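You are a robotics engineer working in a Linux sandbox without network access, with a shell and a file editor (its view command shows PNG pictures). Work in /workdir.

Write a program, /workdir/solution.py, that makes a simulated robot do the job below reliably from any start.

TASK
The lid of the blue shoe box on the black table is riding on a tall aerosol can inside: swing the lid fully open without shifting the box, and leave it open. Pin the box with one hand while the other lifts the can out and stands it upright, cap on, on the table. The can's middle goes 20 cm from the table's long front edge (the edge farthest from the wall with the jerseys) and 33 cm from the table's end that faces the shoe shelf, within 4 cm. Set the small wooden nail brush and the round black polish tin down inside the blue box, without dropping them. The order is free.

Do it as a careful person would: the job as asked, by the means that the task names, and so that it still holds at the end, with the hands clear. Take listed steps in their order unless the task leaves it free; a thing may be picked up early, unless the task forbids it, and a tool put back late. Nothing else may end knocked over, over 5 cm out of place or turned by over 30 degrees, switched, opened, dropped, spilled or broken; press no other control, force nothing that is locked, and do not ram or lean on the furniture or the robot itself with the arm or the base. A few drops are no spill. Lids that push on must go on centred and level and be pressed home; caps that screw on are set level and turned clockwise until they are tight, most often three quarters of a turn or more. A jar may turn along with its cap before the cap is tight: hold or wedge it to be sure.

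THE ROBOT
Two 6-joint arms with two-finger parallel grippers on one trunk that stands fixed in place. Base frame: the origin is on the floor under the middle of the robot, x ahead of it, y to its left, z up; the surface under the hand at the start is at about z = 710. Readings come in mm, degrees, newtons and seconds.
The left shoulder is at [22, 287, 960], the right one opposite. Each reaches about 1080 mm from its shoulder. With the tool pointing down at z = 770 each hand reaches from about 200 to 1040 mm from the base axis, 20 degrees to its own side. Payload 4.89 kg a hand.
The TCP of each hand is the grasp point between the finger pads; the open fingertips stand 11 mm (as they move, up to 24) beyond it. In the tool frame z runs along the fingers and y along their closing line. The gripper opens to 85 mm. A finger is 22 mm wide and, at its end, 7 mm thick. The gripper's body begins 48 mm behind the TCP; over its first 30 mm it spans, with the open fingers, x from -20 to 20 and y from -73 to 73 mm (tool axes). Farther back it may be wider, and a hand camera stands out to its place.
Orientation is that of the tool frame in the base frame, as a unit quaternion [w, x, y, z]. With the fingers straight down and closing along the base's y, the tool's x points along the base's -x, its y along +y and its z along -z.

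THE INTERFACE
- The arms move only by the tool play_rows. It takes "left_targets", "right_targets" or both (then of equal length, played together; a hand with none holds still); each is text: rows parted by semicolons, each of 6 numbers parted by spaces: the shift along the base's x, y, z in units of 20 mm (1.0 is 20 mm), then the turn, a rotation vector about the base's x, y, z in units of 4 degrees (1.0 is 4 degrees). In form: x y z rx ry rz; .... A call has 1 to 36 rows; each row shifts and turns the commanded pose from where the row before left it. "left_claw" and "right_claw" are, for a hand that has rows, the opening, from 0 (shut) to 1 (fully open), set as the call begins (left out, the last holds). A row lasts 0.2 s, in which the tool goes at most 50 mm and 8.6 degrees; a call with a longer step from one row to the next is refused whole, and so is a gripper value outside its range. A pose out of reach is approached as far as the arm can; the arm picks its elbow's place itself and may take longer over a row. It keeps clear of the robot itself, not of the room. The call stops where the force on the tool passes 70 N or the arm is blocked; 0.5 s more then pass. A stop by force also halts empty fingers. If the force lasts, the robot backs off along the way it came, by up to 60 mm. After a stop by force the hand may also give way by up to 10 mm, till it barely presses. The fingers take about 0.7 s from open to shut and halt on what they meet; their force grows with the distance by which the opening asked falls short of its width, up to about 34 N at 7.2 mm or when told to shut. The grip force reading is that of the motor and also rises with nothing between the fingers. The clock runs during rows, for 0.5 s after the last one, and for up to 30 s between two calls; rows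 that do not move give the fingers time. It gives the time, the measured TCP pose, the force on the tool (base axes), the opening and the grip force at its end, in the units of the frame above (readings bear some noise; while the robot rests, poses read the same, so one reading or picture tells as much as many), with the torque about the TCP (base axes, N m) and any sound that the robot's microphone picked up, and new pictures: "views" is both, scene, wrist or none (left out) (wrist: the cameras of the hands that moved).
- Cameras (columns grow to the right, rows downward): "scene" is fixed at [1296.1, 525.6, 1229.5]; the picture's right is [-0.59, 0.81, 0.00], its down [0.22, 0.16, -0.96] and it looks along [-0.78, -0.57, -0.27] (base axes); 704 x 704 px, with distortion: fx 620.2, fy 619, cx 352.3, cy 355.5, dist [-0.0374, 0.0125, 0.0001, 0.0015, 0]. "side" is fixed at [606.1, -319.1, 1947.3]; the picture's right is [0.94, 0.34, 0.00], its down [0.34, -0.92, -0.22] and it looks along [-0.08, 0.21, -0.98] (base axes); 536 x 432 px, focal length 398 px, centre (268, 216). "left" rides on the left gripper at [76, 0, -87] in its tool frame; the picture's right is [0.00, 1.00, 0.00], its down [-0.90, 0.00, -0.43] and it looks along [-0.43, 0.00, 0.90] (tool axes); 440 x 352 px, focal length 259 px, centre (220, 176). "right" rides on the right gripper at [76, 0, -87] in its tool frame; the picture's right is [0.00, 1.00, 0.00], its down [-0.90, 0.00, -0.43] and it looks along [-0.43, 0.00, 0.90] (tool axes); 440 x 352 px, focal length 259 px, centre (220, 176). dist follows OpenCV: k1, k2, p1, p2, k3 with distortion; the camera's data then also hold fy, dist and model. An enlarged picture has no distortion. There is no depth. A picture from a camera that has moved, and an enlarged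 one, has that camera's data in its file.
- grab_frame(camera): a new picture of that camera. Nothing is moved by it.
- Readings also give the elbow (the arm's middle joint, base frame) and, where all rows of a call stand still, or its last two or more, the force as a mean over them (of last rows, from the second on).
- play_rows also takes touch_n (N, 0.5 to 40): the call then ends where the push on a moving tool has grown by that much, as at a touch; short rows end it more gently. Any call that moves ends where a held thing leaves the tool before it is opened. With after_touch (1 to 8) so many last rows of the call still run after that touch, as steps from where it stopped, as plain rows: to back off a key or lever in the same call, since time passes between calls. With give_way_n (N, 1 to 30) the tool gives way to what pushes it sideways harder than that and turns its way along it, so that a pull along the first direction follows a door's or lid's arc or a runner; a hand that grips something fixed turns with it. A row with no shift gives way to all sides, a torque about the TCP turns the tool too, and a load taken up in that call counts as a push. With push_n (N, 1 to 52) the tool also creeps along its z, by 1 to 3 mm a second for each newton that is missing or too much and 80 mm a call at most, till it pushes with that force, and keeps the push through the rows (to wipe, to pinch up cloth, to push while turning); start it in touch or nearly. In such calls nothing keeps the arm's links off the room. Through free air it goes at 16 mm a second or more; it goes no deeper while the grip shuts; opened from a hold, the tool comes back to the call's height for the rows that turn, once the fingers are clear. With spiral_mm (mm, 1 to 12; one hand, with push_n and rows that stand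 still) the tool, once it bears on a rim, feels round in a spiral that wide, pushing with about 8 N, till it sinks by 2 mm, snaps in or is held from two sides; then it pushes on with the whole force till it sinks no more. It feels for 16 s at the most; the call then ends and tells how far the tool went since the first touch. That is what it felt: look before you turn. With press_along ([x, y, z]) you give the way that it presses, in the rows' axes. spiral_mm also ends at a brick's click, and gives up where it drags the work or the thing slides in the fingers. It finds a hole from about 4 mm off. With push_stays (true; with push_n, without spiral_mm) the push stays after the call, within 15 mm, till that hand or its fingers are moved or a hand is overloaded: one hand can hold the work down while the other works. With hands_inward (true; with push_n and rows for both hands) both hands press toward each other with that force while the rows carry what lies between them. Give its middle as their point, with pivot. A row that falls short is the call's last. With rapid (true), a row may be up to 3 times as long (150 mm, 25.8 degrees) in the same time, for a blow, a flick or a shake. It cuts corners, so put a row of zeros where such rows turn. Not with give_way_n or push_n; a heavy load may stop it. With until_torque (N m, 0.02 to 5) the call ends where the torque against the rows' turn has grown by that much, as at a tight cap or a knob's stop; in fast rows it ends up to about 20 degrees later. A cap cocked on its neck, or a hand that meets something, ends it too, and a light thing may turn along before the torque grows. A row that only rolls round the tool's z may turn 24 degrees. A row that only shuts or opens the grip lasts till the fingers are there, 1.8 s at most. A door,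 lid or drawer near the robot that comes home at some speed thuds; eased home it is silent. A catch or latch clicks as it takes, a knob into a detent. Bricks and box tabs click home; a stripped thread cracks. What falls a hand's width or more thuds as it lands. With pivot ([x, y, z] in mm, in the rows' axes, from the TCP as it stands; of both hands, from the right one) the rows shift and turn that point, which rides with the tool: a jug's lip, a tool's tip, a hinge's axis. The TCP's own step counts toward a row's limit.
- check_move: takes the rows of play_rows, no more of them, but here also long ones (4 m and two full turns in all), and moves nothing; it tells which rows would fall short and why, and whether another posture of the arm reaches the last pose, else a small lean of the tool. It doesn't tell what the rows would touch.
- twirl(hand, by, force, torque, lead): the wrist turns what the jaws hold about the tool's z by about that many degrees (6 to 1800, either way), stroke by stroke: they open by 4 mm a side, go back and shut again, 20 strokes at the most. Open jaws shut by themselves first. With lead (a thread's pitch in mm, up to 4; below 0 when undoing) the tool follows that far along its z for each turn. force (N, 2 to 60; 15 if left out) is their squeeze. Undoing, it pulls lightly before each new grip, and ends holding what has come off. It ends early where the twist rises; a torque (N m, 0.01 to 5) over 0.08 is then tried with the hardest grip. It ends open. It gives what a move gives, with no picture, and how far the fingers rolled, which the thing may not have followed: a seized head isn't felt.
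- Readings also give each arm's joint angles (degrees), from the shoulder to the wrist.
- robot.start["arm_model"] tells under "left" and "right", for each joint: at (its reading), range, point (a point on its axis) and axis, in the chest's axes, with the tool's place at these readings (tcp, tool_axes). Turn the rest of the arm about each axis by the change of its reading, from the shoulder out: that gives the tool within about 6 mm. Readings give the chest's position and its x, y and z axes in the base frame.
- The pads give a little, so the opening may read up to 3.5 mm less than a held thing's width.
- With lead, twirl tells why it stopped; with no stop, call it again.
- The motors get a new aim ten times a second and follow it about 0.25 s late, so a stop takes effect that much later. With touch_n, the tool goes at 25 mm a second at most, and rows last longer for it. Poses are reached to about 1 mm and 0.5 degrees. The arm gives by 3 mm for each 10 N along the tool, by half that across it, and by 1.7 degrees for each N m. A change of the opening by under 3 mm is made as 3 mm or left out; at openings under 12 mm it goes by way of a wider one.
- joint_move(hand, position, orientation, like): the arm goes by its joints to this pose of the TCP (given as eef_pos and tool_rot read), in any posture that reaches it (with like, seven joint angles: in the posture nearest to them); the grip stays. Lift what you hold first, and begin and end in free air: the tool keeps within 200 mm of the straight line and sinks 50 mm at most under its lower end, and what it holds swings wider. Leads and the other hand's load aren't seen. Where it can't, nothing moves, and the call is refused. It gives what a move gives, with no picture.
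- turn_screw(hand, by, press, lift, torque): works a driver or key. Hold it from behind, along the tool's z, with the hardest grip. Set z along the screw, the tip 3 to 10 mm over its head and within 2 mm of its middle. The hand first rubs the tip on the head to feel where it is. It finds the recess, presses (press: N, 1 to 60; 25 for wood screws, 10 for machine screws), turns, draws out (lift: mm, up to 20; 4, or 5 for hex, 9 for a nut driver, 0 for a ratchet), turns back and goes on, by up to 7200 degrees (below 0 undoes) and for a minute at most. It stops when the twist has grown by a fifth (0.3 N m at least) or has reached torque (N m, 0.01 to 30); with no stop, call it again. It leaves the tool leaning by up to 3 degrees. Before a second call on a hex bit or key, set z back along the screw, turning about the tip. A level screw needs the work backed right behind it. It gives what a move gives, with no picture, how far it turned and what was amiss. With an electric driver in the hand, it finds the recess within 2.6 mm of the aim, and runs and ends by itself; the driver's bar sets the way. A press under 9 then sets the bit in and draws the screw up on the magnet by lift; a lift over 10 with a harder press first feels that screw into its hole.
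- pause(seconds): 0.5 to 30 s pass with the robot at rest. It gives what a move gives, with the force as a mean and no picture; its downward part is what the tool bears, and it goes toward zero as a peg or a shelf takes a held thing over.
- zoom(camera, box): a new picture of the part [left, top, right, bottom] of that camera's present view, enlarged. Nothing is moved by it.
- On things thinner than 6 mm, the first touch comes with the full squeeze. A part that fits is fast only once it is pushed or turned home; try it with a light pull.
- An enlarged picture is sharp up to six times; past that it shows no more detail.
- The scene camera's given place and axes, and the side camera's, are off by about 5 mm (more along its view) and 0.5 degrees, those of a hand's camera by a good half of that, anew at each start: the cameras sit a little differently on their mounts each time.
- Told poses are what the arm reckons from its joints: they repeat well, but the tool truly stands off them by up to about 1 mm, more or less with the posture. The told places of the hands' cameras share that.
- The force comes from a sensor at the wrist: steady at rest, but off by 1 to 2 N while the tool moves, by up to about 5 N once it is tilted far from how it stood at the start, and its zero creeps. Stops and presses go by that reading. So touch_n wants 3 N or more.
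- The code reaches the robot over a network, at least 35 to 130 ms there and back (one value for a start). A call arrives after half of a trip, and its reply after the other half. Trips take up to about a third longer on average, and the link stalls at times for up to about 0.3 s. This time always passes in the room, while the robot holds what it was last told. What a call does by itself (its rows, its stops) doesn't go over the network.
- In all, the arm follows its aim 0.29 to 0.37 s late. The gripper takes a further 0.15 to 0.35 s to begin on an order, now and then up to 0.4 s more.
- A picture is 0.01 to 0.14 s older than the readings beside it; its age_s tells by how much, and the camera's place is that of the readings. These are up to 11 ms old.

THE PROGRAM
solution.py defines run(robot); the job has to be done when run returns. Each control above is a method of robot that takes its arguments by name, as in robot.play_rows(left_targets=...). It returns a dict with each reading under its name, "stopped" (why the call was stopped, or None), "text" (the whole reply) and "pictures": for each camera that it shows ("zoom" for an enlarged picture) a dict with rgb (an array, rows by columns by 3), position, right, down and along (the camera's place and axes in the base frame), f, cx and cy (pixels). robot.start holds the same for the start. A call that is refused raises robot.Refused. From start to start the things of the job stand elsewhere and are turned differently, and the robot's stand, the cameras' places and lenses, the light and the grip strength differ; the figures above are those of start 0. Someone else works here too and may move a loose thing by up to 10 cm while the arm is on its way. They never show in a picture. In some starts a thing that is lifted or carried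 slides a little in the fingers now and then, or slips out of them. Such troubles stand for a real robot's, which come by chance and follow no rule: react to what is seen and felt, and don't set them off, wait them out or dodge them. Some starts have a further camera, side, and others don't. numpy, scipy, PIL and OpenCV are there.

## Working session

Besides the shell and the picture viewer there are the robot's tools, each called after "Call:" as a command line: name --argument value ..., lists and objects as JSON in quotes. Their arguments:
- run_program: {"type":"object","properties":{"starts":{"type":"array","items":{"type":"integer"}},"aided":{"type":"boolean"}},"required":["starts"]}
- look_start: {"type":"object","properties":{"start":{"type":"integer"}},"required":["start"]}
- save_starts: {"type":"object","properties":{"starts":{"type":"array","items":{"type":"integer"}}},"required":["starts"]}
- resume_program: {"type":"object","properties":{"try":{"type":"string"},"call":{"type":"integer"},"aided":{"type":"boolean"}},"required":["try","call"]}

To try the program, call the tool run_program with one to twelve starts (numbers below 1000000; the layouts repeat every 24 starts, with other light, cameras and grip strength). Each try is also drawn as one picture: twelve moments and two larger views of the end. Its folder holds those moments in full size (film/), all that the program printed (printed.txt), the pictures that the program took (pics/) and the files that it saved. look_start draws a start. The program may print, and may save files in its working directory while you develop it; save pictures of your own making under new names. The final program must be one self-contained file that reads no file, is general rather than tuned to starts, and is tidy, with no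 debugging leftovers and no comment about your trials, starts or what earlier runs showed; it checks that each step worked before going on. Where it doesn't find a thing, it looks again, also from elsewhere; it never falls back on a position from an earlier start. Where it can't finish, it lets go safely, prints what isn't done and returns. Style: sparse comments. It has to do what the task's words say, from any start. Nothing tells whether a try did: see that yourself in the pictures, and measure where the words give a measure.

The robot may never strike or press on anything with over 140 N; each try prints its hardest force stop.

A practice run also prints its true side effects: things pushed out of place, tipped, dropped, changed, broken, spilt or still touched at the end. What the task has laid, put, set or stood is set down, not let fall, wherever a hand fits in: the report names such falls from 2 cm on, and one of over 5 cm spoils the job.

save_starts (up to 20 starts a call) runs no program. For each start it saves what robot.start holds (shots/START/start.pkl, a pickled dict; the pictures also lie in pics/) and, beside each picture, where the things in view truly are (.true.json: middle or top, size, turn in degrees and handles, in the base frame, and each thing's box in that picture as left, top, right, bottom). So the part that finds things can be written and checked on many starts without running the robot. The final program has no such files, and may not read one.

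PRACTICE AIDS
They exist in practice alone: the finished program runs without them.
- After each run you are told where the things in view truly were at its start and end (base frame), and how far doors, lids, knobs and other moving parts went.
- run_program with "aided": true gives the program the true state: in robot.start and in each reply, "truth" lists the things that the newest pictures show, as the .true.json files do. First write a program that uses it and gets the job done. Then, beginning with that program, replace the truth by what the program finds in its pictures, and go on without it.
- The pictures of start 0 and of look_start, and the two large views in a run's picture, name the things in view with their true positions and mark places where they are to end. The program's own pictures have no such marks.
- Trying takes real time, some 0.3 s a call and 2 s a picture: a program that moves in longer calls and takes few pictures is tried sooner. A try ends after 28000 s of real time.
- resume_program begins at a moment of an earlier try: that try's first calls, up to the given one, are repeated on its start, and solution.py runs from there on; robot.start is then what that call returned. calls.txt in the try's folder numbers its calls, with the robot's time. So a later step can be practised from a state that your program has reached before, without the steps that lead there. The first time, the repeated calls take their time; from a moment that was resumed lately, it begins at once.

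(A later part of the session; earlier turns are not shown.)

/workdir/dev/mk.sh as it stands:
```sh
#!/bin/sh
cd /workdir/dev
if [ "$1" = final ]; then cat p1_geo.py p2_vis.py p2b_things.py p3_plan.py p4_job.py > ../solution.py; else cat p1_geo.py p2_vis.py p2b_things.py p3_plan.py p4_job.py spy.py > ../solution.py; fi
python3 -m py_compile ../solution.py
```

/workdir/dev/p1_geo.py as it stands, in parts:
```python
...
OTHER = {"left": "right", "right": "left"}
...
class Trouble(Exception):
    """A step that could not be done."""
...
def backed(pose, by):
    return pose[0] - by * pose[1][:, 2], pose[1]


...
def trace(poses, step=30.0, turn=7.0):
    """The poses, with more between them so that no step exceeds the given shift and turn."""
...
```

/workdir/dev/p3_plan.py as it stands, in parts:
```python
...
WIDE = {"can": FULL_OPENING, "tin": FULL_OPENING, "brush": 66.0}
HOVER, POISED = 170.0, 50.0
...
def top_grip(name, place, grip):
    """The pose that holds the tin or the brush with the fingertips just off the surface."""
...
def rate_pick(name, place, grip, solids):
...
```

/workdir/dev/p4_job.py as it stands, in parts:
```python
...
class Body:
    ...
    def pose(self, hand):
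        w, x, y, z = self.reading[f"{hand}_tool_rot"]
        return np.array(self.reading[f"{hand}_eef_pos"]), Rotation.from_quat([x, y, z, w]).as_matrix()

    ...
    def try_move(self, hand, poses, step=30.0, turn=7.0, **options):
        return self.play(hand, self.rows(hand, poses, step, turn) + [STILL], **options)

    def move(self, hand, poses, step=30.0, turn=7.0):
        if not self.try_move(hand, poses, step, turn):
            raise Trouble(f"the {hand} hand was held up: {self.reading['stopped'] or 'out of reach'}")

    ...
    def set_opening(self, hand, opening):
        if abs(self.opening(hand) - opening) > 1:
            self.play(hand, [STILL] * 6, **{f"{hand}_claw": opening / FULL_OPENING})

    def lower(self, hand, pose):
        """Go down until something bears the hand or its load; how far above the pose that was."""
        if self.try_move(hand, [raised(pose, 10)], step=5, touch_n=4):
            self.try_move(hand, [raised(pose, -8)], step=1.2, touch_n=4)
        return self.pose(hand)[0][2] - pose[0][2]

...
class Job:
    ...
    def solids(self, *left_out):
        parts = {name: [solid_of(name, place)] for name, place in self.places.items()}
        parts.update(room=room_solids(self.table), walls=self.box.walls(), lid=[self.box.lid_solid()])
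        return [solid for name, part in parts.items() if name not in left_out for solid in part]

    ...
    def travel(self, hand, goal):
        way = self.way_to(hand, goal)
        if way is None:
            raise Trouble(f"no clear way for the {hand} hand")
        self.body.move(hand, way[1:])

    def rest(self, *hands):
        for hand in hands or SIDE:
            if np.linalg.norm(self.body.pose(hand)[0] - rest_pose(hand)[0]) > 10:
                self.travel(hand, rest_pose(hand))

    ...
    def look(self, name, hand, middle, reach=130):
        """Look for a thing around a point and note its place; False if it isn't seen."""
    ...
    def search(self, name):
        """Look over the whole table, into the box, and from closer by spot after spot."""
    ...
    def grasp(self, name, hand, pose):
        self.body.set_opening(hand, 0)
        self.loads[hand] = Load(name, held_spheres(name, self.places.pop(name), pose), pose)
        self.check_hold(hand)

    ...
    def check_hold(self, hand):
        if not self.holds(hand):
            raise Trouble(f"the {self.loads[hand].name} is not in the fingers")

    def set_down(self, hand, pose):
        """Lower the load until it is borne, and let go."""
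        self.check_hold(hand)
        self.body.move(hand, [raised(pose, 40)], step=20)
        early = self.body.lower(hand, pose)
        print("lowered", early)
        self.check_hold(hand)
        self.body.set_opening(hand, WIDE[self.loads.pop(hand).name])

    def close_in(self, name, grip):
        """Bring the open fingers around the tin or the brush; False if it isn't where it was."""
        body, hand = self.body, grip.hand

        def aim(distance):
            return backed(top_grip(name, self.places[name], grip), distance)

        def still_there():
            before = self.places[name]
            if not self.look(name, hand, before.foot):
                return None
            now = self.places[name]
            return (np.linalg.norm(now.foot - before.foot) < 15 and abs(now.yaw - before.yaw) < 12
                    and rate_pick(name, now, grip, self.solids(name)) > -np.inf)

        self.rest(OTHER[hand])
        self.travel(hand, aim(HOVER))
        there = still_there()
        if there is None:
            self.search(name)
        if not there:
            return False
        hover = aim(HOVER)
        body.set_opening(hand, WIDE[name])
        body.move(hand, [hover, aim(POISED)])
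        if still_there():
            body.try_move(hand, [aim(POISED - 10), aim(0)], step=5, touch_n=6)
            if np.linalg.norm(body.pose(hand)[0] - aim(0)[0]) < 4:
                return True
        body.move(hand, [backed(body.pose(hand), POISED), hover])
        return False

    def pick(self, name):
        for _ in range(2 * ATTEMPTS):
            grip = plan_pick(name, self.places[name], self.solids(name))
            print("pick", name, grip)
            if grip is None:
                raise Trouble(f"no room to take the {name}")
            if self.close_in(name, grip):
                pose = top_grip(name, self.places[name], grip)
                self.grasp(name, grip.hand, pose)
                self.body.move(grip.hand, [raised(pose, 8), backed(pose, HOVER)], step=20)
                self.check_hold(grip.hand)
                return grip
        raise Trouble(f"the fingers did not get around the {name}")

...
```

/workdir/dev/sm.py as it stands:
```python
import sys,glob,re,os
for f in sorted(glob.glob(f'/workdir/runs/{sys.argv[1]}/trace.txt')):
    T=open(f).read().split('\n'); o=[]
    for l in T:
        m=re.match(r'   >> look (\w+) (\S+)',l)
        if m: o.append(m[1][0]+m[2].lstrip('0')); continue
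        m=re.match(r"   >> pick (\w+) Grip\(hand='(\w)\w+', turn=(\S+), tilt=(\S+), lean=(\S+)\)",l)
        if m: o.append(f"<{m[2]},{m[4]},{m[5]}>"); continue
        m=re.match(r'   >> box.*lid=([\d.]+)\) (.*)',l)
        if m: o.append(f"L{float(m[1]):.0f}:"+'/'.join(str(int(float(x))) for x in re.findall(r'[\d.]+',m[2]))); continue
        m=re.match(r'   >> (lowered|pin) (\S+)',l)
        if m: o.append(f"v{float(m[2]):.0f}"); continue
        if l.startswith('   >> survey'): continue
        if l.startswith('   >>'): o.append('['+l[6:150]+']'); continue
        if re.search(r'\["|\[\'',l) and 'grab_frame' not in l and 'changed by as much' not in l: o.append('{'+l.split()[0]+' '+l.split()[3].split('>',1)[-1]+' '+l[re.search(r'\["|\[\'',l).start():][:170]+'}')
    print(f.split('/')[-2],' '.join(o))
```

Call:
run_program --starts '[2,5,6,8,9,10,11,12,13,15,16,17]' --aided true

```text
start 2: the program ran to its end; ended at 281 s after 109 calls; force stops 0; side effects: none; picture: runs/011_start2/film.png
truly, at the start (base frame, mm): shoe box lid middle [689.0, 84.0, 896.0], turned to 33.3 degrees (shut 0.0, open 165.0); shoe box middle [686.0, 86.0, 769.0], turned 151.0 degrees; air freshener can middle [629.0, 118.0, 810.0], turned -119.0 degrees; black table middle [1015.0, 50.0, 355.0], turned -90.0 degrees; nail brush middle [637.0, -185.0, 727.0], turned 145.0 degrees; sealed tin of shoe polish middle [689.0, -354.0, 721.0], turned 177.0 degrees; lid middle [629.0, 118.0, 903.0], turned -119.0 degrees
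truly, at the end (base frame, mm): shoe box lid middle [891.0, -28.0, 867.0], turned to 165.0 degrees (shut 0.0, open 165.0); shoe box middle [686.0, 86.0, 769.0], turned 151.0 degrees; air freshener can middle [558.0, 377.0, 807.0], turned -119.0 degrees; black table middle [1015.0, 50.0, 355.0], turned -90.0 degrees; nail brush middle [719.0, 147.0, 730.0], turned -160.0 degrees; blue shoe box top [686.0, 86.0, 713.0], turned 151.0 degrees; sealed tin of shoe polish middle [651.0, 28.0, 724.0], turned 96.0 degrees; lid middle [558.0, 377.0, 900.0], turned -119.0 degrees
truly, parts that move: shoe box lid turns from 0 (shut) to 165 (open) degrees: 33.3 at the start, 33.3 to 165 on the way, 165 at the end; left long carton flap turns from 0 (shut) to 160 (open) degrees: 0 at the start, 0 to 0 on the way, 0 at the end; right long carton flap turns from 0 (shut) to 160 (open) degrees: 0 at the start, 0 to 0 on the way, 0 at the end; shoe box lid turns from 0 (shut) to 165 (open) degrees: 165 at the start, 165 to 165 on the way, 165 at the end; shoe box lid turns from 0 (shut) to 165 (open) degrees: -0 at the start, -0 to -0 on the way, -0 at the end

start 5: the program ran to its end; ended at 243 s after 92 calls; force stops 0; side effects: none; picture: runs/011_start5/film.png
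truly, at the start (base frame, mm): shoe box lid middle [634.0, 44.0, 896.0], turned to 33.3 degrees (shut 0.0, open 165.0); shoe box middle [638.0, 45.0, 769.0], turned 14.0 degrees; air freshener can middle [701.0, 60.0, 810.0], turned 104.0 degrees; black table middle [1015.0, -50.0, 355.0], turned -90.0 degrees; nail brush middle [639.0, -465.0, 727.0], turned 145.0 degrees; blue shoe box top [638.0, 45.0, 713.0], turned 14.0 degrees; sealed tin of shoe polish middle [642.0, -303.0, 721.0], turned -6.0 degrees; lid middle [701.0, 60.0, 903.0], turned 104.0 degrees
truly, at the end (base frame, mm): shoe box lid middle [410.0, -10.0, 867.0], turned to 165.0 degrees (shut 0.0, open 165.0); shoe box middle [638.0, 45.0, 769.0], turned 14.0 degrees; air freshener can middle [557.0, 279.0, 807.0], turned 104.0 degrees; black table middle [1015.0, -50.0, 355.0], turned -90.0 degrees; nail brush middle [623.0, 116.0, 730.0], turned -100.0 degrees; blue shoe box top [638.0, 45.0, 713.0], turned 14.0 degrees; sealed tin of shoe polish middle [654.0, -21.0, 724.0], turned -45.0 degrees; lid middle [557.0, 279.0, 900.0], turned 104.0 degrees
truly, parts that move: shoe box lid turns from 0 (shut) to 165 (open) degrees: 33.3 at the start, 33.3 to 165 on the way, 165 at the end; front short carton flap turns from 0 (shut) to 160 (open) degrees: -0 at the start, -0 to -0 on the way, -0 at the end; left long carton flap turns from 0 (shut) to 160 (open) degrees: 0 at the start, 0 to 0 on the way, 0 at the end; right long carton flap turns from 0 (shut) to 160 (open) degrees: 0 at the start, 0 to 0 on the way, 0 at the end; shoe box lid turns from 0 (shut) to 165 (open) degrees: 165 at the start, 165 to 165 on the way, 165 at the end; shoe box lid turns from 0 (shut) to 165 (open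) degrees: -0 at the start, -0 to -0 on the way, -0 at the end

start 6: the program ran to its end; ended at 247 s after 97 calls; force stops 0; side effects: none; picture: runs/011_start6/film.png
truly, at the start (base frame, mm): shoe box lid middle [608.0, 62.0, 896.0], turned to 33.3 degrees (shut 0.0, open 165.0); shoe box middle [604.0, 63.0, 769.0], turned 174.0 degrees; air freshener can middle [539.0, 69.0, 810.0], turned -96.0 degrees; black table middle [965.0, 0.0, 355.0], turned -90.0 degrees; nail brush middle [596.0, -378.0, 727.0], turned 57.0 degrees; sealed tin of shoe polish middle [626.0, -262.0, 721.0], turned 133.0 degrees; lid middle [539.0, 69.0, 903.0], turned -96.0 degrees
truly, at the end (base frame, mm): shoe box lid middle [838.0, 39.0, 867.0], turned to 165.0 degrees (shut 0.0, open 165.0); shoe box middle [604.0, 63.0, 769.0], turned 174.0 degrees; air freshener can middle [510.0, 325.0, 807.0], turned -95.0 degrees; black table middle [965.0, 0.0, 355.0], turned -90.0 degrees; nail brush middle [596.0, -4.0, 730.0], turned -60.0 degrees; blue shoe box top [604.0, 63.0, 713.0], turned 174.0 degrees; sealed tin of shoe polish middle [609.0, 130.0, 724.0], turned 133.0 degrees; lid middle [510.0, 325.0, 900.0], turned -95.0 degrees
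truly, parts that move: shoe box lid turns from 0 (shut) to 165 (open) degrees: 33.3 at the start, 33.3 to 165 on the way, 165 at the end; shoe box lid turns from 0 (shut) to 165 (open) degrees: 108.6 at the start, 108.6 to 165 on the way, 165 at the end; shoe box lid turns from 0 (shut) to 165 (open) degrees: -0 at the start, -0 to -0 on the way, -0 at the end; left long carton flap turns from 0 (shut) to 160 (open) degrees: 0 at the start, 0 to 0 on the way, 0 at the end; right long carton flap turns from 0 (shut) to 160 (open) degrees: 0 at the start, 0 to 0 on the way, 0 at the end; shoe box lid turns from 0 (shut) to 165 (open) degrees: 165 at the start, 165 to 165 on the way, 165 at the end

start 8: the program ran to its end; ended at 238 s after 92 calls; force stops 0; side effects: none; picture: runs/011_start8/film.png
truly, at the start (base frame, mm): shoe box lid middle [740.0, 38.0, 896.0], turned to 33.3 degrees (shut 0.0, open 165.0); shoe box middle [736.0, 37.0, 769.0], turned -162.0 degrees; air freshener can middle [674.0, 16.0, 810.0], turned -72.0 degrees; black table middle [1065.0, 0.0, 355.0], turned -90.0 degrees; nail brush middle [811.0, -235.0, 727.0], turned -149.0 degrees; blue shoe box top [736.0, 37.0, 713.0], turned -162.0 degrees; sealed tin of shoe polish middle [768.0, -377.0, 721.0], turned 87.0 degrees
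truly, at the end (base frame, mm): shoe box lid middle [959.0, 111.0, 867.0], turned to 165.0 degrees (shut 0.0, open 165.0); shoe box middle [736.0, 37.0, 769.0], turned -162.0 degrees; air freshener can middle [606.0, 323.0, 807.0], turned -72.0 degrees; black table middle [1065.0, 0.0, 355.0], turned -90.0 degrees; nail brush middle [714.0, 105.0, 730.0], turned -100.0 degrees; blue shoe box top [736.0, 37.0, 713.0], turned -162.0 degrees; sealed tin of shoe polish middle [758.0, -28.0, 724.0], turned 47.0 degrees; lid middle [606.0, 323.0, 900.0], turned -72.0 degrees
truly, parts that move: shoe box lid turns from 0 (shut) to 165 (open) degrees: 33.3 at the start, 33.3 to 165 on the way, 165 at the end; shoe box lid turns from 0 (shut) to 165 (open) degrees: 111.8 at the start, 111.8 to 165 on the way, 165 at the end; shoe box lid turns from 0 (shut) to 165 (open) degrees: -0 at the start, -0 to -0 on the way, -0 at the end; front short carton flap turns from 0 (shut) to 160 (open) degrees: -0 at the start, -0 to -0 on the way, -0 at the end; left long carton flap turns from 0 (shut) to 160 (open) degrees: 0 at the start, 0 to 0 on the way, 0 at the end; right long carton flap turns from 0 (shut) to 160 (open) degrees: 0 at the start, 0 to 0 on the way, 0 at the end; shoe box lid turns from 0 (shut) to 165 (open) degrees: 165 at the start, 165 to 165 on the way, 165 at the end

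start 9: the program ran to its end; ended at 239 s after 92 calls; force stops 0; side effects: none; picture: runs/011_start9/film.png
truly, at the start (base frame, mm): shoe box lid middle [657.0, 105.0, 896.0], turned to 33.3 degrees (shut 0.0, open 165.0); shoe box middle [661.0, 105.0, 769.0], turned 3.0 degrees; air freshener can middle [726.0, 108.0, 810.0], turned 93.0 degrees; black table middle [1015.0, 0.0, 355.0], turned -90.0 degrees; nail brush middle [729.0, -256.0, 727.0], turned -158.0 degrees; blue shoe box top [661.0, 105.0, 713.0], turned 3.0 degrees; sealed tin of shoe polish middle [649.0, -352.0, 721.0], turned -103.0 degrees; lid middle [726.0, 108.0, 903.0], turned 93.0 degrees
truly, at the end (base frame, mm): shoe box lid middle [427.0, 93.0, 867.0], turned to 165.0 degrees (shut 0.0, open 165.0); shoe box middle [661.0, 105.0, 769.0], turned 3.0 degrees; air freshener can middle [561.0, 329.0, 807.0], turned 93.0 degrees; black table middle [1015.0, 0.0, 355.0], turned -90.0 degrees; nail brush middle [656.0, 173.0, 730.0], turned -120.0 degrees; blue shoe box top [661.0, 105.0, 713.0], turned 3.0 degrees; sealed tin of shoe polish middle [665.0, 34.0, 724.0], turned -162.0 degrees; lid middle [561.0, 329.0, 900.0], turned 93.0 degrees
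truly, parts that move: shoe box lid turns from 0 (shut) to 165 (open) degrees: 33.3 at the start, 33.3 to 165 on the way, 165 at the end; shoe box lid turns from 0 (shut) to 165 (open) degrees: 33.3 at the start, 33.3 to 165 on the way, 165 at the end; shoe box lid turns from 0 (shut) to 165 (open) degrees: -0 at the start, -0 to -0 on the way, -0 at the end; left long carton flap turns from 0 (shut) to 160 (open) degrees: 0 at the start, 0 to 0 on the way, 0 at the end; right long carton flap turns from 0 (shut) to 160 (open) degrees: 0 at the start, 0 to 0 on the way, 0 at the end

start 10: the program ran to its end; ended at 253 s after 99 calls; force stops 0; side effects: none; picture: runs/011_start10/film.png
truly, at the start (base frame, mm): shoe box lid middle [714.0, 4.0, 896.0], turned to 33.3 degrees (shut 0.0, open 165.0); shoe box middle [710.0, 3.0, 769.0], turned -166.0 degrees; air freshener can middle [647.0, -13.0, 810.0], turned -76.0 degrees; black table middle [1015.0, -50.0, 355.0], turned -90.0 degrees; nail brush middle [760.0, -419.0, 727.0], turned 91.0 degrees; sealed tin of shoe polish middle [650.0, -405.0, 721.0], turned 66.0 degrees; lid middle [647.0, -13.0, 903.0], turned -76.0 degrees
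truly, at the end (base frame, mm): shoe box lid middle [938.0, 61.0, 867.0], turned to 165.0 degrees (shut 0.0, open 165.0); shoe box middle [710.0, 3.0, 769.0], turned -166.0 degrees; air freshener can middle [557.0, 274.0, 807.0], turned -76.0 degrees; black table middle [1015.0, -50.0, 355.0], turned -90.0 degrees; nail brush middle [658.0, 66.0, 730.0], turned -120.0 degrees; blue shoe box top [710.0, 3.0, 713.0], turned -166.0 degrees; sealed tin of shoe polish middle [726.0, -63.0, 724.0], turned 26.0 degrees; lid middle [557.0, 274.0, 900.0], turned -76.0 degrees
truly, parts that move: shoe box lid turns from 0 (shut) to 165 (open) degrees: 33.3 at the start, 33.3 to 165 on the way, 165 at the end; shoe box lid turns from 0 (shut) to 165 (open) degrees: 123.9 at the start, 123.9 to 165 on the way, 165 at the end; shoe box lid turns from 0 (shut) to 165 (open) degrees: -0 at the start, -0 to -0 on the way, -0 at the end; front short carton flap turns from 0 (shut) to 160 (open) degrees: -0 at the start, -0 to -0 on the way, -0 at the end; left long carton flap turns from 0 (shut) to 160 (open) degrees: 0 at the start, 0 to 0 on the way, 0 at the end; right long carton flap turns from 0 (shut) to 160 (open) degrees: 0 at the start, 0 to 0 on the way, 0 at the end; shoe box lid turns from 0 (shut) to 165 (open) degrees: 165 at the start, 165 to 165 on the way, 165 at the end

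start 11: the program ran to its end; ended at 234 s after 92 calls; force stops 0; side effects: none; picture: runs/011_start11/film.png
truly, at the start (base frame, mm): shoe box lid middle [621.0, 53.0, 896.0], turned to 33.3 degrees (shut 0.0, open 165.0); shoe box middle [625.0, 52.0, 769.0], turned -17.0 degrees; air freshener can middle [687.0, 33.0, 810.0], turned 73.0 degrees; black table middle [1015.0, 0.0, 355.0], turned -90.0 degrees; nail brush middle [760.0, -255.0, 727.0], turned -88.0 degrees; blue shoe box top [625.0, 52.0, 713.0], turned -17.0 degrees; sealed tin of shoe polish middle [617.0, -368.0, 721.0], turned -32.0 degrees
truly, at the end (base frame, mm): shoe box lid middle [400.0, 120.0, 867.0], turned to 165.0 degrees (shut 0.0, open 165.0); shoe box middle [625.0, 52.0, 769.0], turned -17.0 degrees; air freshener can middle [558.0, 329.0, 807.0], turned 73.0 degrees; black table middle [1015.0, 0.0, 355.0], turned -90.0 degrees; nail brush middle [605.0, -16.0, 730.0], turned 100.0 degrees; blue shoe box top [625.0, 52.0, 713.0], turned -17.0 degrees; sealed tin of shoe polish middle [645.0, 119.0, 724.0], turned 8.0 degrees; lid middle [558.0, 329.0, 900.0], turned 73.0 degrees
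truly, parts that move: shoe box lid turns from 0 (shut) to 165 (open) degrees: 33.3 at the start, 33.3 to 165 on the way, 165 at the end; shoe box lid turns from 0 (shut) to 165 (open) degrees: 33.3 at the start, 33.3 to 165 on the way, 165 at the end; shoe box lid turns from 0 (shut) to 165 (open) degrees: -0 at the start, -0 to -0 on the way, -0 at the end; front short carton flap turns from 0 (shut) to 160 (open) degrees: -0 at the start, -0 to -0 on the way, -0 at the end; left long carton flap turns from 0 (shut) to 160 (open) degrees: 0 at the start, 0 to 0 on the way, 0 at the end; right long carton flap turns from 0 (shut) to 160 (open) degrees: 0 at the start, 0 to 0 on the way, 0 at the end

start 12: the program ran to its end; ended at 244 s after 92 calls; force stops 0; side effects: none; picture: runs/011_start12/film.png
truly, at the start (base frame, mm): shoe box lid middle [691.0, 40.0, 896.0], turned to 33.3 degrees (shut 0.0, open 165.0); shoe box middle [687.0, 39.0, 769.0], turned -158.0 degrees; air freshener can middle [627.0, 15.0, 810.0], turned -68.0 degrees; black table middle [1065.0, 0.0, 355.0], turned -90.0 degrees; nail brush middle [880.0, -261.0, 727.0], turned -141.0 degrees; sealed tin of shoe polish middle [710.0, -287.0, 721.0], turned 79.0 degrees; lid middle [627.0, 15.0, 903.0], turned -68.0 degrees
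truly, at the end (base frame, mm): shoe box lid middle [906.0, 126.0, 867.0], turned to 165.0 degrees (shut 0.0, open 165.0); shoe box middle [687.0, 39.0, 769.0], turned -158.0 degrees; air freshener can middle [607.0, 328.0, 807.0], turned -98.0 degrees; black table middle [1065.0, 0.0, 355.0], turned -90.0 degrees; nail brush middle [661.0, 105.0, 730.0], turned -100.0 degrees; blue shoe box top [687.0, 39.0, 713.0], turned -158.0 degrees; sealed tin of shoe polish middle [713.0, -27.0, 724.0], turned 39.0 degrees; lid middle [607.0, 328.0, 900.0], turned -98.0 degrees
truly, parts that move: shoe box lid turns from 0 (shut) to 165 (open) degrees: 33.3 at the start, 33.3 to 165 on the way, 165 at the end; shoe box lid turns from 0 (shut) to 165 (open) degrees: 111.7 at the start, 111.7 to 165 on the way, 165 at the end; shoe box lid turns from 0 (shut) to 165 (open) degrees: -0 at the start, -0 to -0 on the way, -0 at the end; front short carton flap turns from 0 (shut) to 160 (open) degrees: -0 at the start, -0 to -0 on the way, -0 at the end; left long carton flap turns from 0 (shut) to 160 (open) degrees: 0 at the start, 0 to 0 on the way, 0 at the end; right long carton flap turns from 0 (shut) to 160 (open) degrees: 0 at the start, 0 to 0 on the way, 0 at the end

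start 13: the program ran to its end; ended at 249 s after 99 calls; force stops 0; side effects: none; picture: runs/011_start13/film.png
truly, at the start (base frame, mm): shoe box lid middle [691.0, 58.0, 896.0], turned to 33.3 degrees (shut 0.0, open 165.0); shoe box middle [695.0, 58.0, 769.0], turned -2.0 degrees; air freshener can middle [760.0, 56.0, 810.0], turned 88.0 degrees; black table middle [965.0, 0.0, 355.0], turned -90.0 degrees; nail brush middle [580.0, -218.0, 727.0], turned -169.0 degrees; blue shoe box top [695.0, 58.0, 713.0], turned -2.0 degrees; sealed tin of shoe polish middle [718.0, -184.0, 721.0], turned -100.0 degrees
truly, at the end (base frame, mm): shoe box lid middle [460.0, 66.0, 867.0], turned to 165.0 degrees (shut 0.0, open 165.0); shoe box middle [695.0, 58.0, 769.0], turned -2.0 degrees; air freshener can middle [511.0, 327.0, 807.0], turned 88.0 degrees; black table middle [965.0, 0.0, 355.0], turned -90.0 degrees; nail brush middle [698.0, 131.0, 730.0], turned -121.0 degrees; blue shoe box top [695.0, 58.0, 713.0], turned -2.0 degrees; sealed tin of shoe polish middle [692.0, -14.0, 724.0], turned 100.0 degrees; lid middle [511.0, 327.0, 900.0], turned 88.0 degrees
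truly, parts that move: shoe box lid turns from 0 (shut) to 165 (open) degrees: 33.3 at the start, 33.3 to 165 on the way, 165 at the end; shoe box lid turns from 0 (shut) to 165 (open) degrees: 33.3 at the start, 33.3 to 165 on the way, 165 at the end; shoe box lid turns from 0 (shut) to 165 (open) degrees: -0 at the start, -0 to -0 on the way, -0 at the end; front short carton flap turns from 0 (shut) to 160 (open) degrees: -0 at the start, -0 to -0 on the way, -0 at the end; left long carton flap turns from 0 (shut) to 160 (open) degrees: 0 at the start, 0 to 0 on the way, 0 at the end; right long carton flap turns from 0 (shut) to 160 (open) degrees: 0 at the start, 0 to 0 on the way, 0 at the end

start 15: the program ran to its end; ended at 261 s after 101 calls; force stops 0; side effects: none; picture: runs/011_start15/film.png
truly, at the start (base frame, mm): shoe box lid middle [759.0, -33.0, 896.0], turned to 33.3 degrees (shut 0.0, open 165.0); shoe box middle [763.0, -32.0, 769.0], turned 19.0 degrees; air freshener can middle [824.0, -11.0, 810.0], turned 109.0 degrees; black table middle [1065.0, 0.0, 355.0], turned -90.0 degrees; nail brush middle [863.0, -311.0, 727.0], turned 176.0 degrees; blue shoe box top [763.0, -32.0, 713.0], turned 19.0 degrees; sealed tin of shoe polish middle [675.0, -370.0, 721.0], turned -129.0 degrees
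truly, at the end (base frame, mm): shoe box lid middle [541.0, -109.0, 867.0], turned to 165.0 degrees (shut 0.0, open 165.0); shoe box middle [763.0, -32.0, 769.0], turned 19.0 degrees; air freshener can middle [607.0, 330.0, 807.0], turned 94.0 degrees; black table middle [1065.0, 0.0, 355.0], turned -90.0 degrees; nail brush middle [740.0, 37.0, 730.0], turned -100.0 degrees; blue shoe box top [763.0, -32.0, 713.0], turned 19.0 degrees; sealed tin of shoe polish middle [786.0, -97.0, 724.0], turned -168.0 degrees; lid middle [607.0, 330.0, 900.0], turned 94.0 degrees
truly, parts that move: shoe box lid turns from 0 (shut) to 165 (open) degrees: 33.3 at the start, 33.3 to 165 on the way, 165 at the end; left long carton flap turns from 0 (shut) to 160 (open) degrees: 0 at the start, 0 to 0 on the way, 0 at the end; right long carton flap turns from 0 (shut) to 160 (open) degrees: 0 at the start, 0 to 0 on the way, 0 at the end; shoe box lid turns from 0 (shut) to 165 (open) degrees: 165 at the start, 165 to 165 on the way, 165 at the end; shoe box lid turns from 0 (shut) to 165 (open) degrees: -0 at the start, -0 to -0 on the way, -0 at the end; front short carton flap turns from 0 (shut) to 160 (open) degrees: -0 at the start, -0 to -0 on the way, -0 at the end

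start 16: the program ran to its end; ended at 238 s after 92 calls; force stops 0; side effects: none; picture: runs/011_start16/film.png
truly, at the start (base frame, mm): shoe box lid middle [693.0, 69.0, 896.0], turned to 33.3 degrees (shut 0.0, open 165.0); shoe box middle [690.0, 71.0, 769.0], turned 149.0 degrees; air freshener can middle [634.0, 104.0, 810.0], turned -121.0 degrees; black table middle [1015.0, 0.0, 355.0], turned -90.0 degrees; nail brush middle [629.0, -214.0, 727.0], turned 165.0 degrees; sealed tin of shoe polish middle [692.0, -386.0, 721.0], turned -135.0 degrees
truly, at the end (base frame, mm): shoe box lid middle [893.0, -48.0, 868.0], turned to 164.8 degrees (shut 0.0, open 165.0); shoe box middle [691.0, 71.0, 769.0], turned 149.0 degrees; air freshener can middle [558.0, 328.0, 807.0], turned -121.0 degrees; black table middle [1015.0, 0.0, 355.0], turned -90.0 degrees; nail brush middle [654.0, 11.0, 730.0], turned 100.0 degrees; blue shoe box top [691.0, 71.0, 713.0], turned 149.0 degrees; sealed tin of shoe polish middle [725.0, 130.0, 725.0], turned -115.0 degrees; lid middle [558.0, 328.0, 900.0], turned -121.0 degrees
truly, parts that move: shoe box lid turns from 0 (shut) to 165 (open) degrees: 33.3 at the start, 33.3 to 164.9 on the way, 164.8 at the end; front short carton flap turns from 0 (shut) to 160 (open) degrees: -0 at the start, -0 to -0 on the way, -0 at the end; left long carton flap turns from 0 (shut) to 160 (open) degrees: 0 at the start, 0 to 0 on the way, 0 at the end; right long carton flap turns from 0 (shut) to 160 (open) degrees: 0 at the start, 0 to 0 on the way, 0 at the end; shoe box lid turns from 0 (shut) to 165 (open) degrees: 164.6 at the start, 164.6 to 164.6 on the way, 164.6 at the end; shoe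 box lid turns from 0 (shut) to 165 (open) degrees: -0 at the start, -0 to -0 on the way, -0 at the end; shoe box lid turns from 0 (shut) to 165 (open) degrees: 164.8 at the start, 164.8 to 164.8 on the way, 164.8 at the end

start 17: the program ran to its end; ended at 277 s after 107 calls; force stops 0; side effects: none; picture: runs/011_start17/film.png
truly, at the start (base frame, mm): shoe box lid middle [620.0, 35.0, 896.0], turned to 33.3 degrees (shut 0.0, open 165.0); shoe box middle [622.0, 39.0, 769.0], turned 62.0 degrees; air freshener can middle [653.0, 96.0, 810.0], turned 152.0 degrees; black table middle [1015.0, -50.0, 355.0], turned -90.0 degrees; nail brush middle [796.0, -281.0, 727.0], turned 81.0 degrees; sealed tin of shoe polish middle [707.0, -294.0, 721.0], turned 62.0 degrees; lid middle [653.0, 96.0, 903.0], turned 152.0 degrees
truly, at the end (base frame, mm): shoe box lid middle [511.0, -169.0, 867.0], turned to 165.0 degrees (shut 0.0, open 165.0); shoe box middle [622.0, 39.0, 769.0], turned 62.0 degrees; air freshener can middle [556.0, 273.0, 807.0], turned 152.0 degrees; black table middle [1015.0, -50.0, 355.0], turned -90.0 degrees; nail brush middle [560.0, 71.0, 730.0], turned 120.0 degrees; blue shoe box top [622.0, 39.0, 713.0], turned 62.0 degrees; sealed tin of shoe polish middle [683.0, 5.0, 724.0], turned 62.0 degrees; lid middle [556.0, 273.0, 900.0], turned 152.0 degrees
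truly, parts that move: shoe box lid turns from 0 (shut) to 165 (open) degrees: 33.3 at the start, 33.3 to 165 on the way, 165 at the end; left long carton flap turns from 0 (shut) to 160 (open) degrees: 0 at the start, 0 to 0 on the way, 0 at the end; right long carton flap turns from 0 (shut) to 160 (open) degrees: 0 at the start, 0 to 0 on the way, 0 at the end; shoe box lid turns from 0 (shut) to 165 (open) degrees: 165 at the start, 165 to 165 on the way, 165 at the end; shoe box lid turns from 0 (shut) to 165 (open) degrees: -0 at the start, -0 to -0 on the way, -0 at the end; front short carton flap turns from 0 (shut) to 160 (open) degrees: -0 at the start, -0 to -0 on the way, -0 at the end
```

```bash
cd /workdir; python3 dev/sm.py '011*'; cat > dev/moves.py <<'E'
import sys,glob,re,ast,numpy as np
# moves of things while not held, and slides while held (needs aided runs)
for f in sorted(glob.glob(f'/workdir/runs/{sys.argv[1]}/trace.txt')):
    last={};rel={};o=[]
    for l in open(f):
        m=re.search(r"(\{'.*\})\s*$",l)
        if not m or l.startswith('   >>'): continue
        ch=ast.literal_eval(m[1]); g=re.search(r' [lr] (\[[^\]]*\]) F.* w([\d.]+)',l); pos=np.array(eval(g[1])); w=float(g[2])
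        for k,v in ch.items():
            if k=='lid': continue
            c=np.array(v[0]); held=np.linalg.norm(c-pos)<70 and w<80
            if held:
                d=np.linalg.norm(c-pos)
                if k in rel and (abs(d-rel[k])>3 or v[2]>4): o.append(f"slide {k} n{l.split()[0]} {d-rel[k]:.0f} tilt{v[2]}")
                rel[k]=d
            else:
                rel.pop(k,None)
                if k in last and np.linalg.norm(c-last[k][0])>(2 if k=='box' else 5): o.append(f"{k} n{l.split()[0]} {l.split()[3].split('>')[-2:]} {last[k]}->{v}")
            last[k]=v
    if o: print(f.split('/')[-2],'; '.join(o))
E
python3 dev/moves.py '01*'
```

```text
011_start10 t.79 b.48 L33:89/88/89/88 L167:88/77/88/77 c.84 v-1 c.63 v1 c.64 t.77 <r,0,0> t.77 t.7 v0 t.8 b.47 <r,0,0> b.72 b.04 <r,0,0> b.66 <r,0,16> b.68 b.67 v0 b.55 L166:87/78/87/78 c.81
011_start11 t.86 b.44 L33:71/57/66/55 L165:66/86/64/87 c.88 v-1 c.74 v1 c.74 t.84 <r,0,0> t.84 t.74 v1 t.8 b.45 <r,0,0> b.72 b.72 v1 b.55 L165:73/86/74/86 c.66
011_start12 t.68 b.49 L33:80/77/80/74 L166:81/77/81/76 c.86 v-0 c.69 v0 c.55 t.62 <r,0,0> t.85 t.79 v0 t.85 b.48 <r,0,0> b.74 b.73 v0 b.5 L166:81/78/81/78 c.58
011_start13 t.73 b.65 L33:67/75/63/47 L165:68/79/68/85 c.83 v-1 c.73 v1 c.76 t.78 <r,15,0> t.79 t.66 v-0 t.68 b.64 <r,0,0> b.74 b.0 <r,0,0> b.68 <r,0,0> b.72 b.71 v1 b.52 L166:62/82/63/82 c.64
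011_start15 t.76 b.47 L33:84/89/84/71 L166:78/83/80/85 c.91 v-1 c.63 v1 c.63 t.75 <r,0,0> t.77 t.68 v1 t.82 b.48 <r,0,0> b.73 b.02 <r,0,0> b.09 b.55 <r,0,0> b.73 b.69 v0 b.5 L166:82/83/84/84 c.63
011_start16 t.83 b.63 L33:93/83/93/80 L166:95/62/95/69 c.82 v-1 c.65 v0 c.64 t.81 <r,0,0> t.81 t.71 v0 t.85 b.64 <r,0,0> b.74 b.75 v0 b.53 L166:95/63/95/67 c.65
011_start17 t.85 <r,0,0> t.82 t.72 v1 t.74 b.52 L33:78/78/76/60 L165:73/71/70/71 c.83 v-1 c.47 v-0 c.59 t.8 <r,0,0> t.66 t.68 v1 t.84 b.55 <r,0,0> b.75 b.72 v-0 b.55 L165:79/70/79/72 c.42
011_start2 t.83 b.62 <r,0,-8> b.73 b.72 v-0 b.77 L33:93/87/94/85 L163:95/54/95/61 c.79 v-2 c.79 v-0 c.72 t.84 <r,0,0> t.82 t.76 v1 t.77 b.7 <r,0,0> b.76 b.74 v-0 b.55 L166:95/61/95/60 c.61
011_start5 t.86 b.55 L33:73/86/74/48 L166:79/78/79/76 c.85 v0 c.58 v1 c.62 t.82 <r,0,0> t.86 t.74 v1 t.83 b.54 <r,0,0> b.7 b.69 v-0 b.52 L165:81/75/80/75 c.75
011_start6 t.82 b.59 L33:83/77/84/67 L167:78/77/80/78 c.85 v-2 c.66 v0 c.64 t.8 <r,0,0> t.84 t.44 <r,15,0> t.77 t.49 v0 t.81 b.58 <r,0,0> b.71 b.71 v0 b.57 L167:78/78/80/79 c.72
011_start8 t.56 b.45 L33:87/91/85/91 L167:84/77/84/77 c.82 v-1 c.75 v0 c.58 t.56 <r,0,0> t.84 t.77 v1 t.86 b.45 <r,0,0> b.67 b.67 v0 b.53 L167:87/79/87/77 c.58
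011_start9 t.83 b.49 L33:78/78/78/49 L167:79/78/80/83 c.81 v-1 c.71 v1 c.6 t.83 <r,0,0> t.82 t.76 v0 t.68 b.45 <r,0,0> b.72 b.68 v0 b.59 L167:76/76/77/83 c.53
010_start0 brush n89 ['pick', 'close_in'] ((764, -445, 727), -80, 0)->((762, -506, 727), -81, 0)
010_start7 tin n57 ['pick', 'close_in'] ((787, -374, 721), 19, 0)->((822, -326, 722), 19, 0); tin n58 ['still_there', 'look'] ((822, -326, 722), 19, 0)->((830, -316, 722), 19, 0)
011_start10 brush n76 ['pick', 'close_in'] ((760, -419, 727), 91, 0)->((829, -423, 727), 80, 0)
011_start13 brush n76 ['pick', 'close_in'] ((580, -218, 727), -169, 0)->((612, -291, 727), -170, 0); brush n77 ['still_there', 'look'] ((612, -291, 727), -170, 0)->((618, -303, 727), -170, 0)
011_start15 brush n76 ['pick', 'close_in'] ((863, -311, 727), 176, 0)->((768, -309, 727), 176, 0)
011_start6 tin n59 ['pick', 'close_in'] ((626, -262, 721), 133, 0)->((669, -214, 722), 133, 0); tin n60 ['still_there', 'look'] ((669, -214, 722), 133, 0)->((693, -187, 722), 133, 0)
```

```bash
cd /workdir/dev; python3 - <<'E'
s=open('p4_job.py').read()
a=s.index('    def set_down(self'); b=s.index('    def pick(self')
s=s[:a]+'''    def set_down(self, hand, pose):
        """Lower the load until it is borne, and let go."""
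        self.check_hold(hand)
        early = self.body.lower(hand, pose)
        print("lowered", early)
        self.check_hold(hand)
        if early > 25:
            raise Trouble(f"the {self.loads[hand].name} met something on its way down")
        self.body.set_opening(hand, WIDE[self.loads.pop(hand).name])

    def close_in(self, name, grip):
        """Bring the open fingers around the tin or the brush; False if it isn't where it was."""
        body, hand = self.body, grip.hand

        def aim(distance):
            return backed(top_grip(name, self.places[name], grip), distance)

        def still_there(tolerance):
            before = self.places[name]
            if not self.look(name, hand, before.foot):
                return False
            now = self.places[name]
            return (np.linalg.norm(now.foot - before.foot) < tolerance and abs(now.yaw - before.yaw) < 12
                    and rate_pick(name, now, grip, self.solids(name)) > -np.inf)

        self.rest(OTHER[hand])
        self.travel(hand, aim(HOVER))
        expected = self.places[name]
        if not still_there(15):
            if self.places[name] is expected:
                self.search(name)
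            return False
        hover = aim(HOVER)
        body.set_opening(hand, WIDE[name])
        body.move(hand, [hover, aim(POISED)])
        if still_there(7):
            if body.try_move(hand, [aim(POISED - 10), aim(0)], step=5, touch_n=6) and still_there(10):
                return True
        body.move(hand, [backed(body.pose(hand), POISED), hover])
        return False

'''+s[b:]
s=s.replace('''                pose = top_grip(name, self.places[name], grip)
                self.grasp(name, grip.hand, pose)
''','''                pose = self.body.pose(grip.hand)
                self.grasp(name, grip.hand, pose)
''')
open('p4_job.py','w').write(s)
E
./mk.sh
```

```text
(no output)
```

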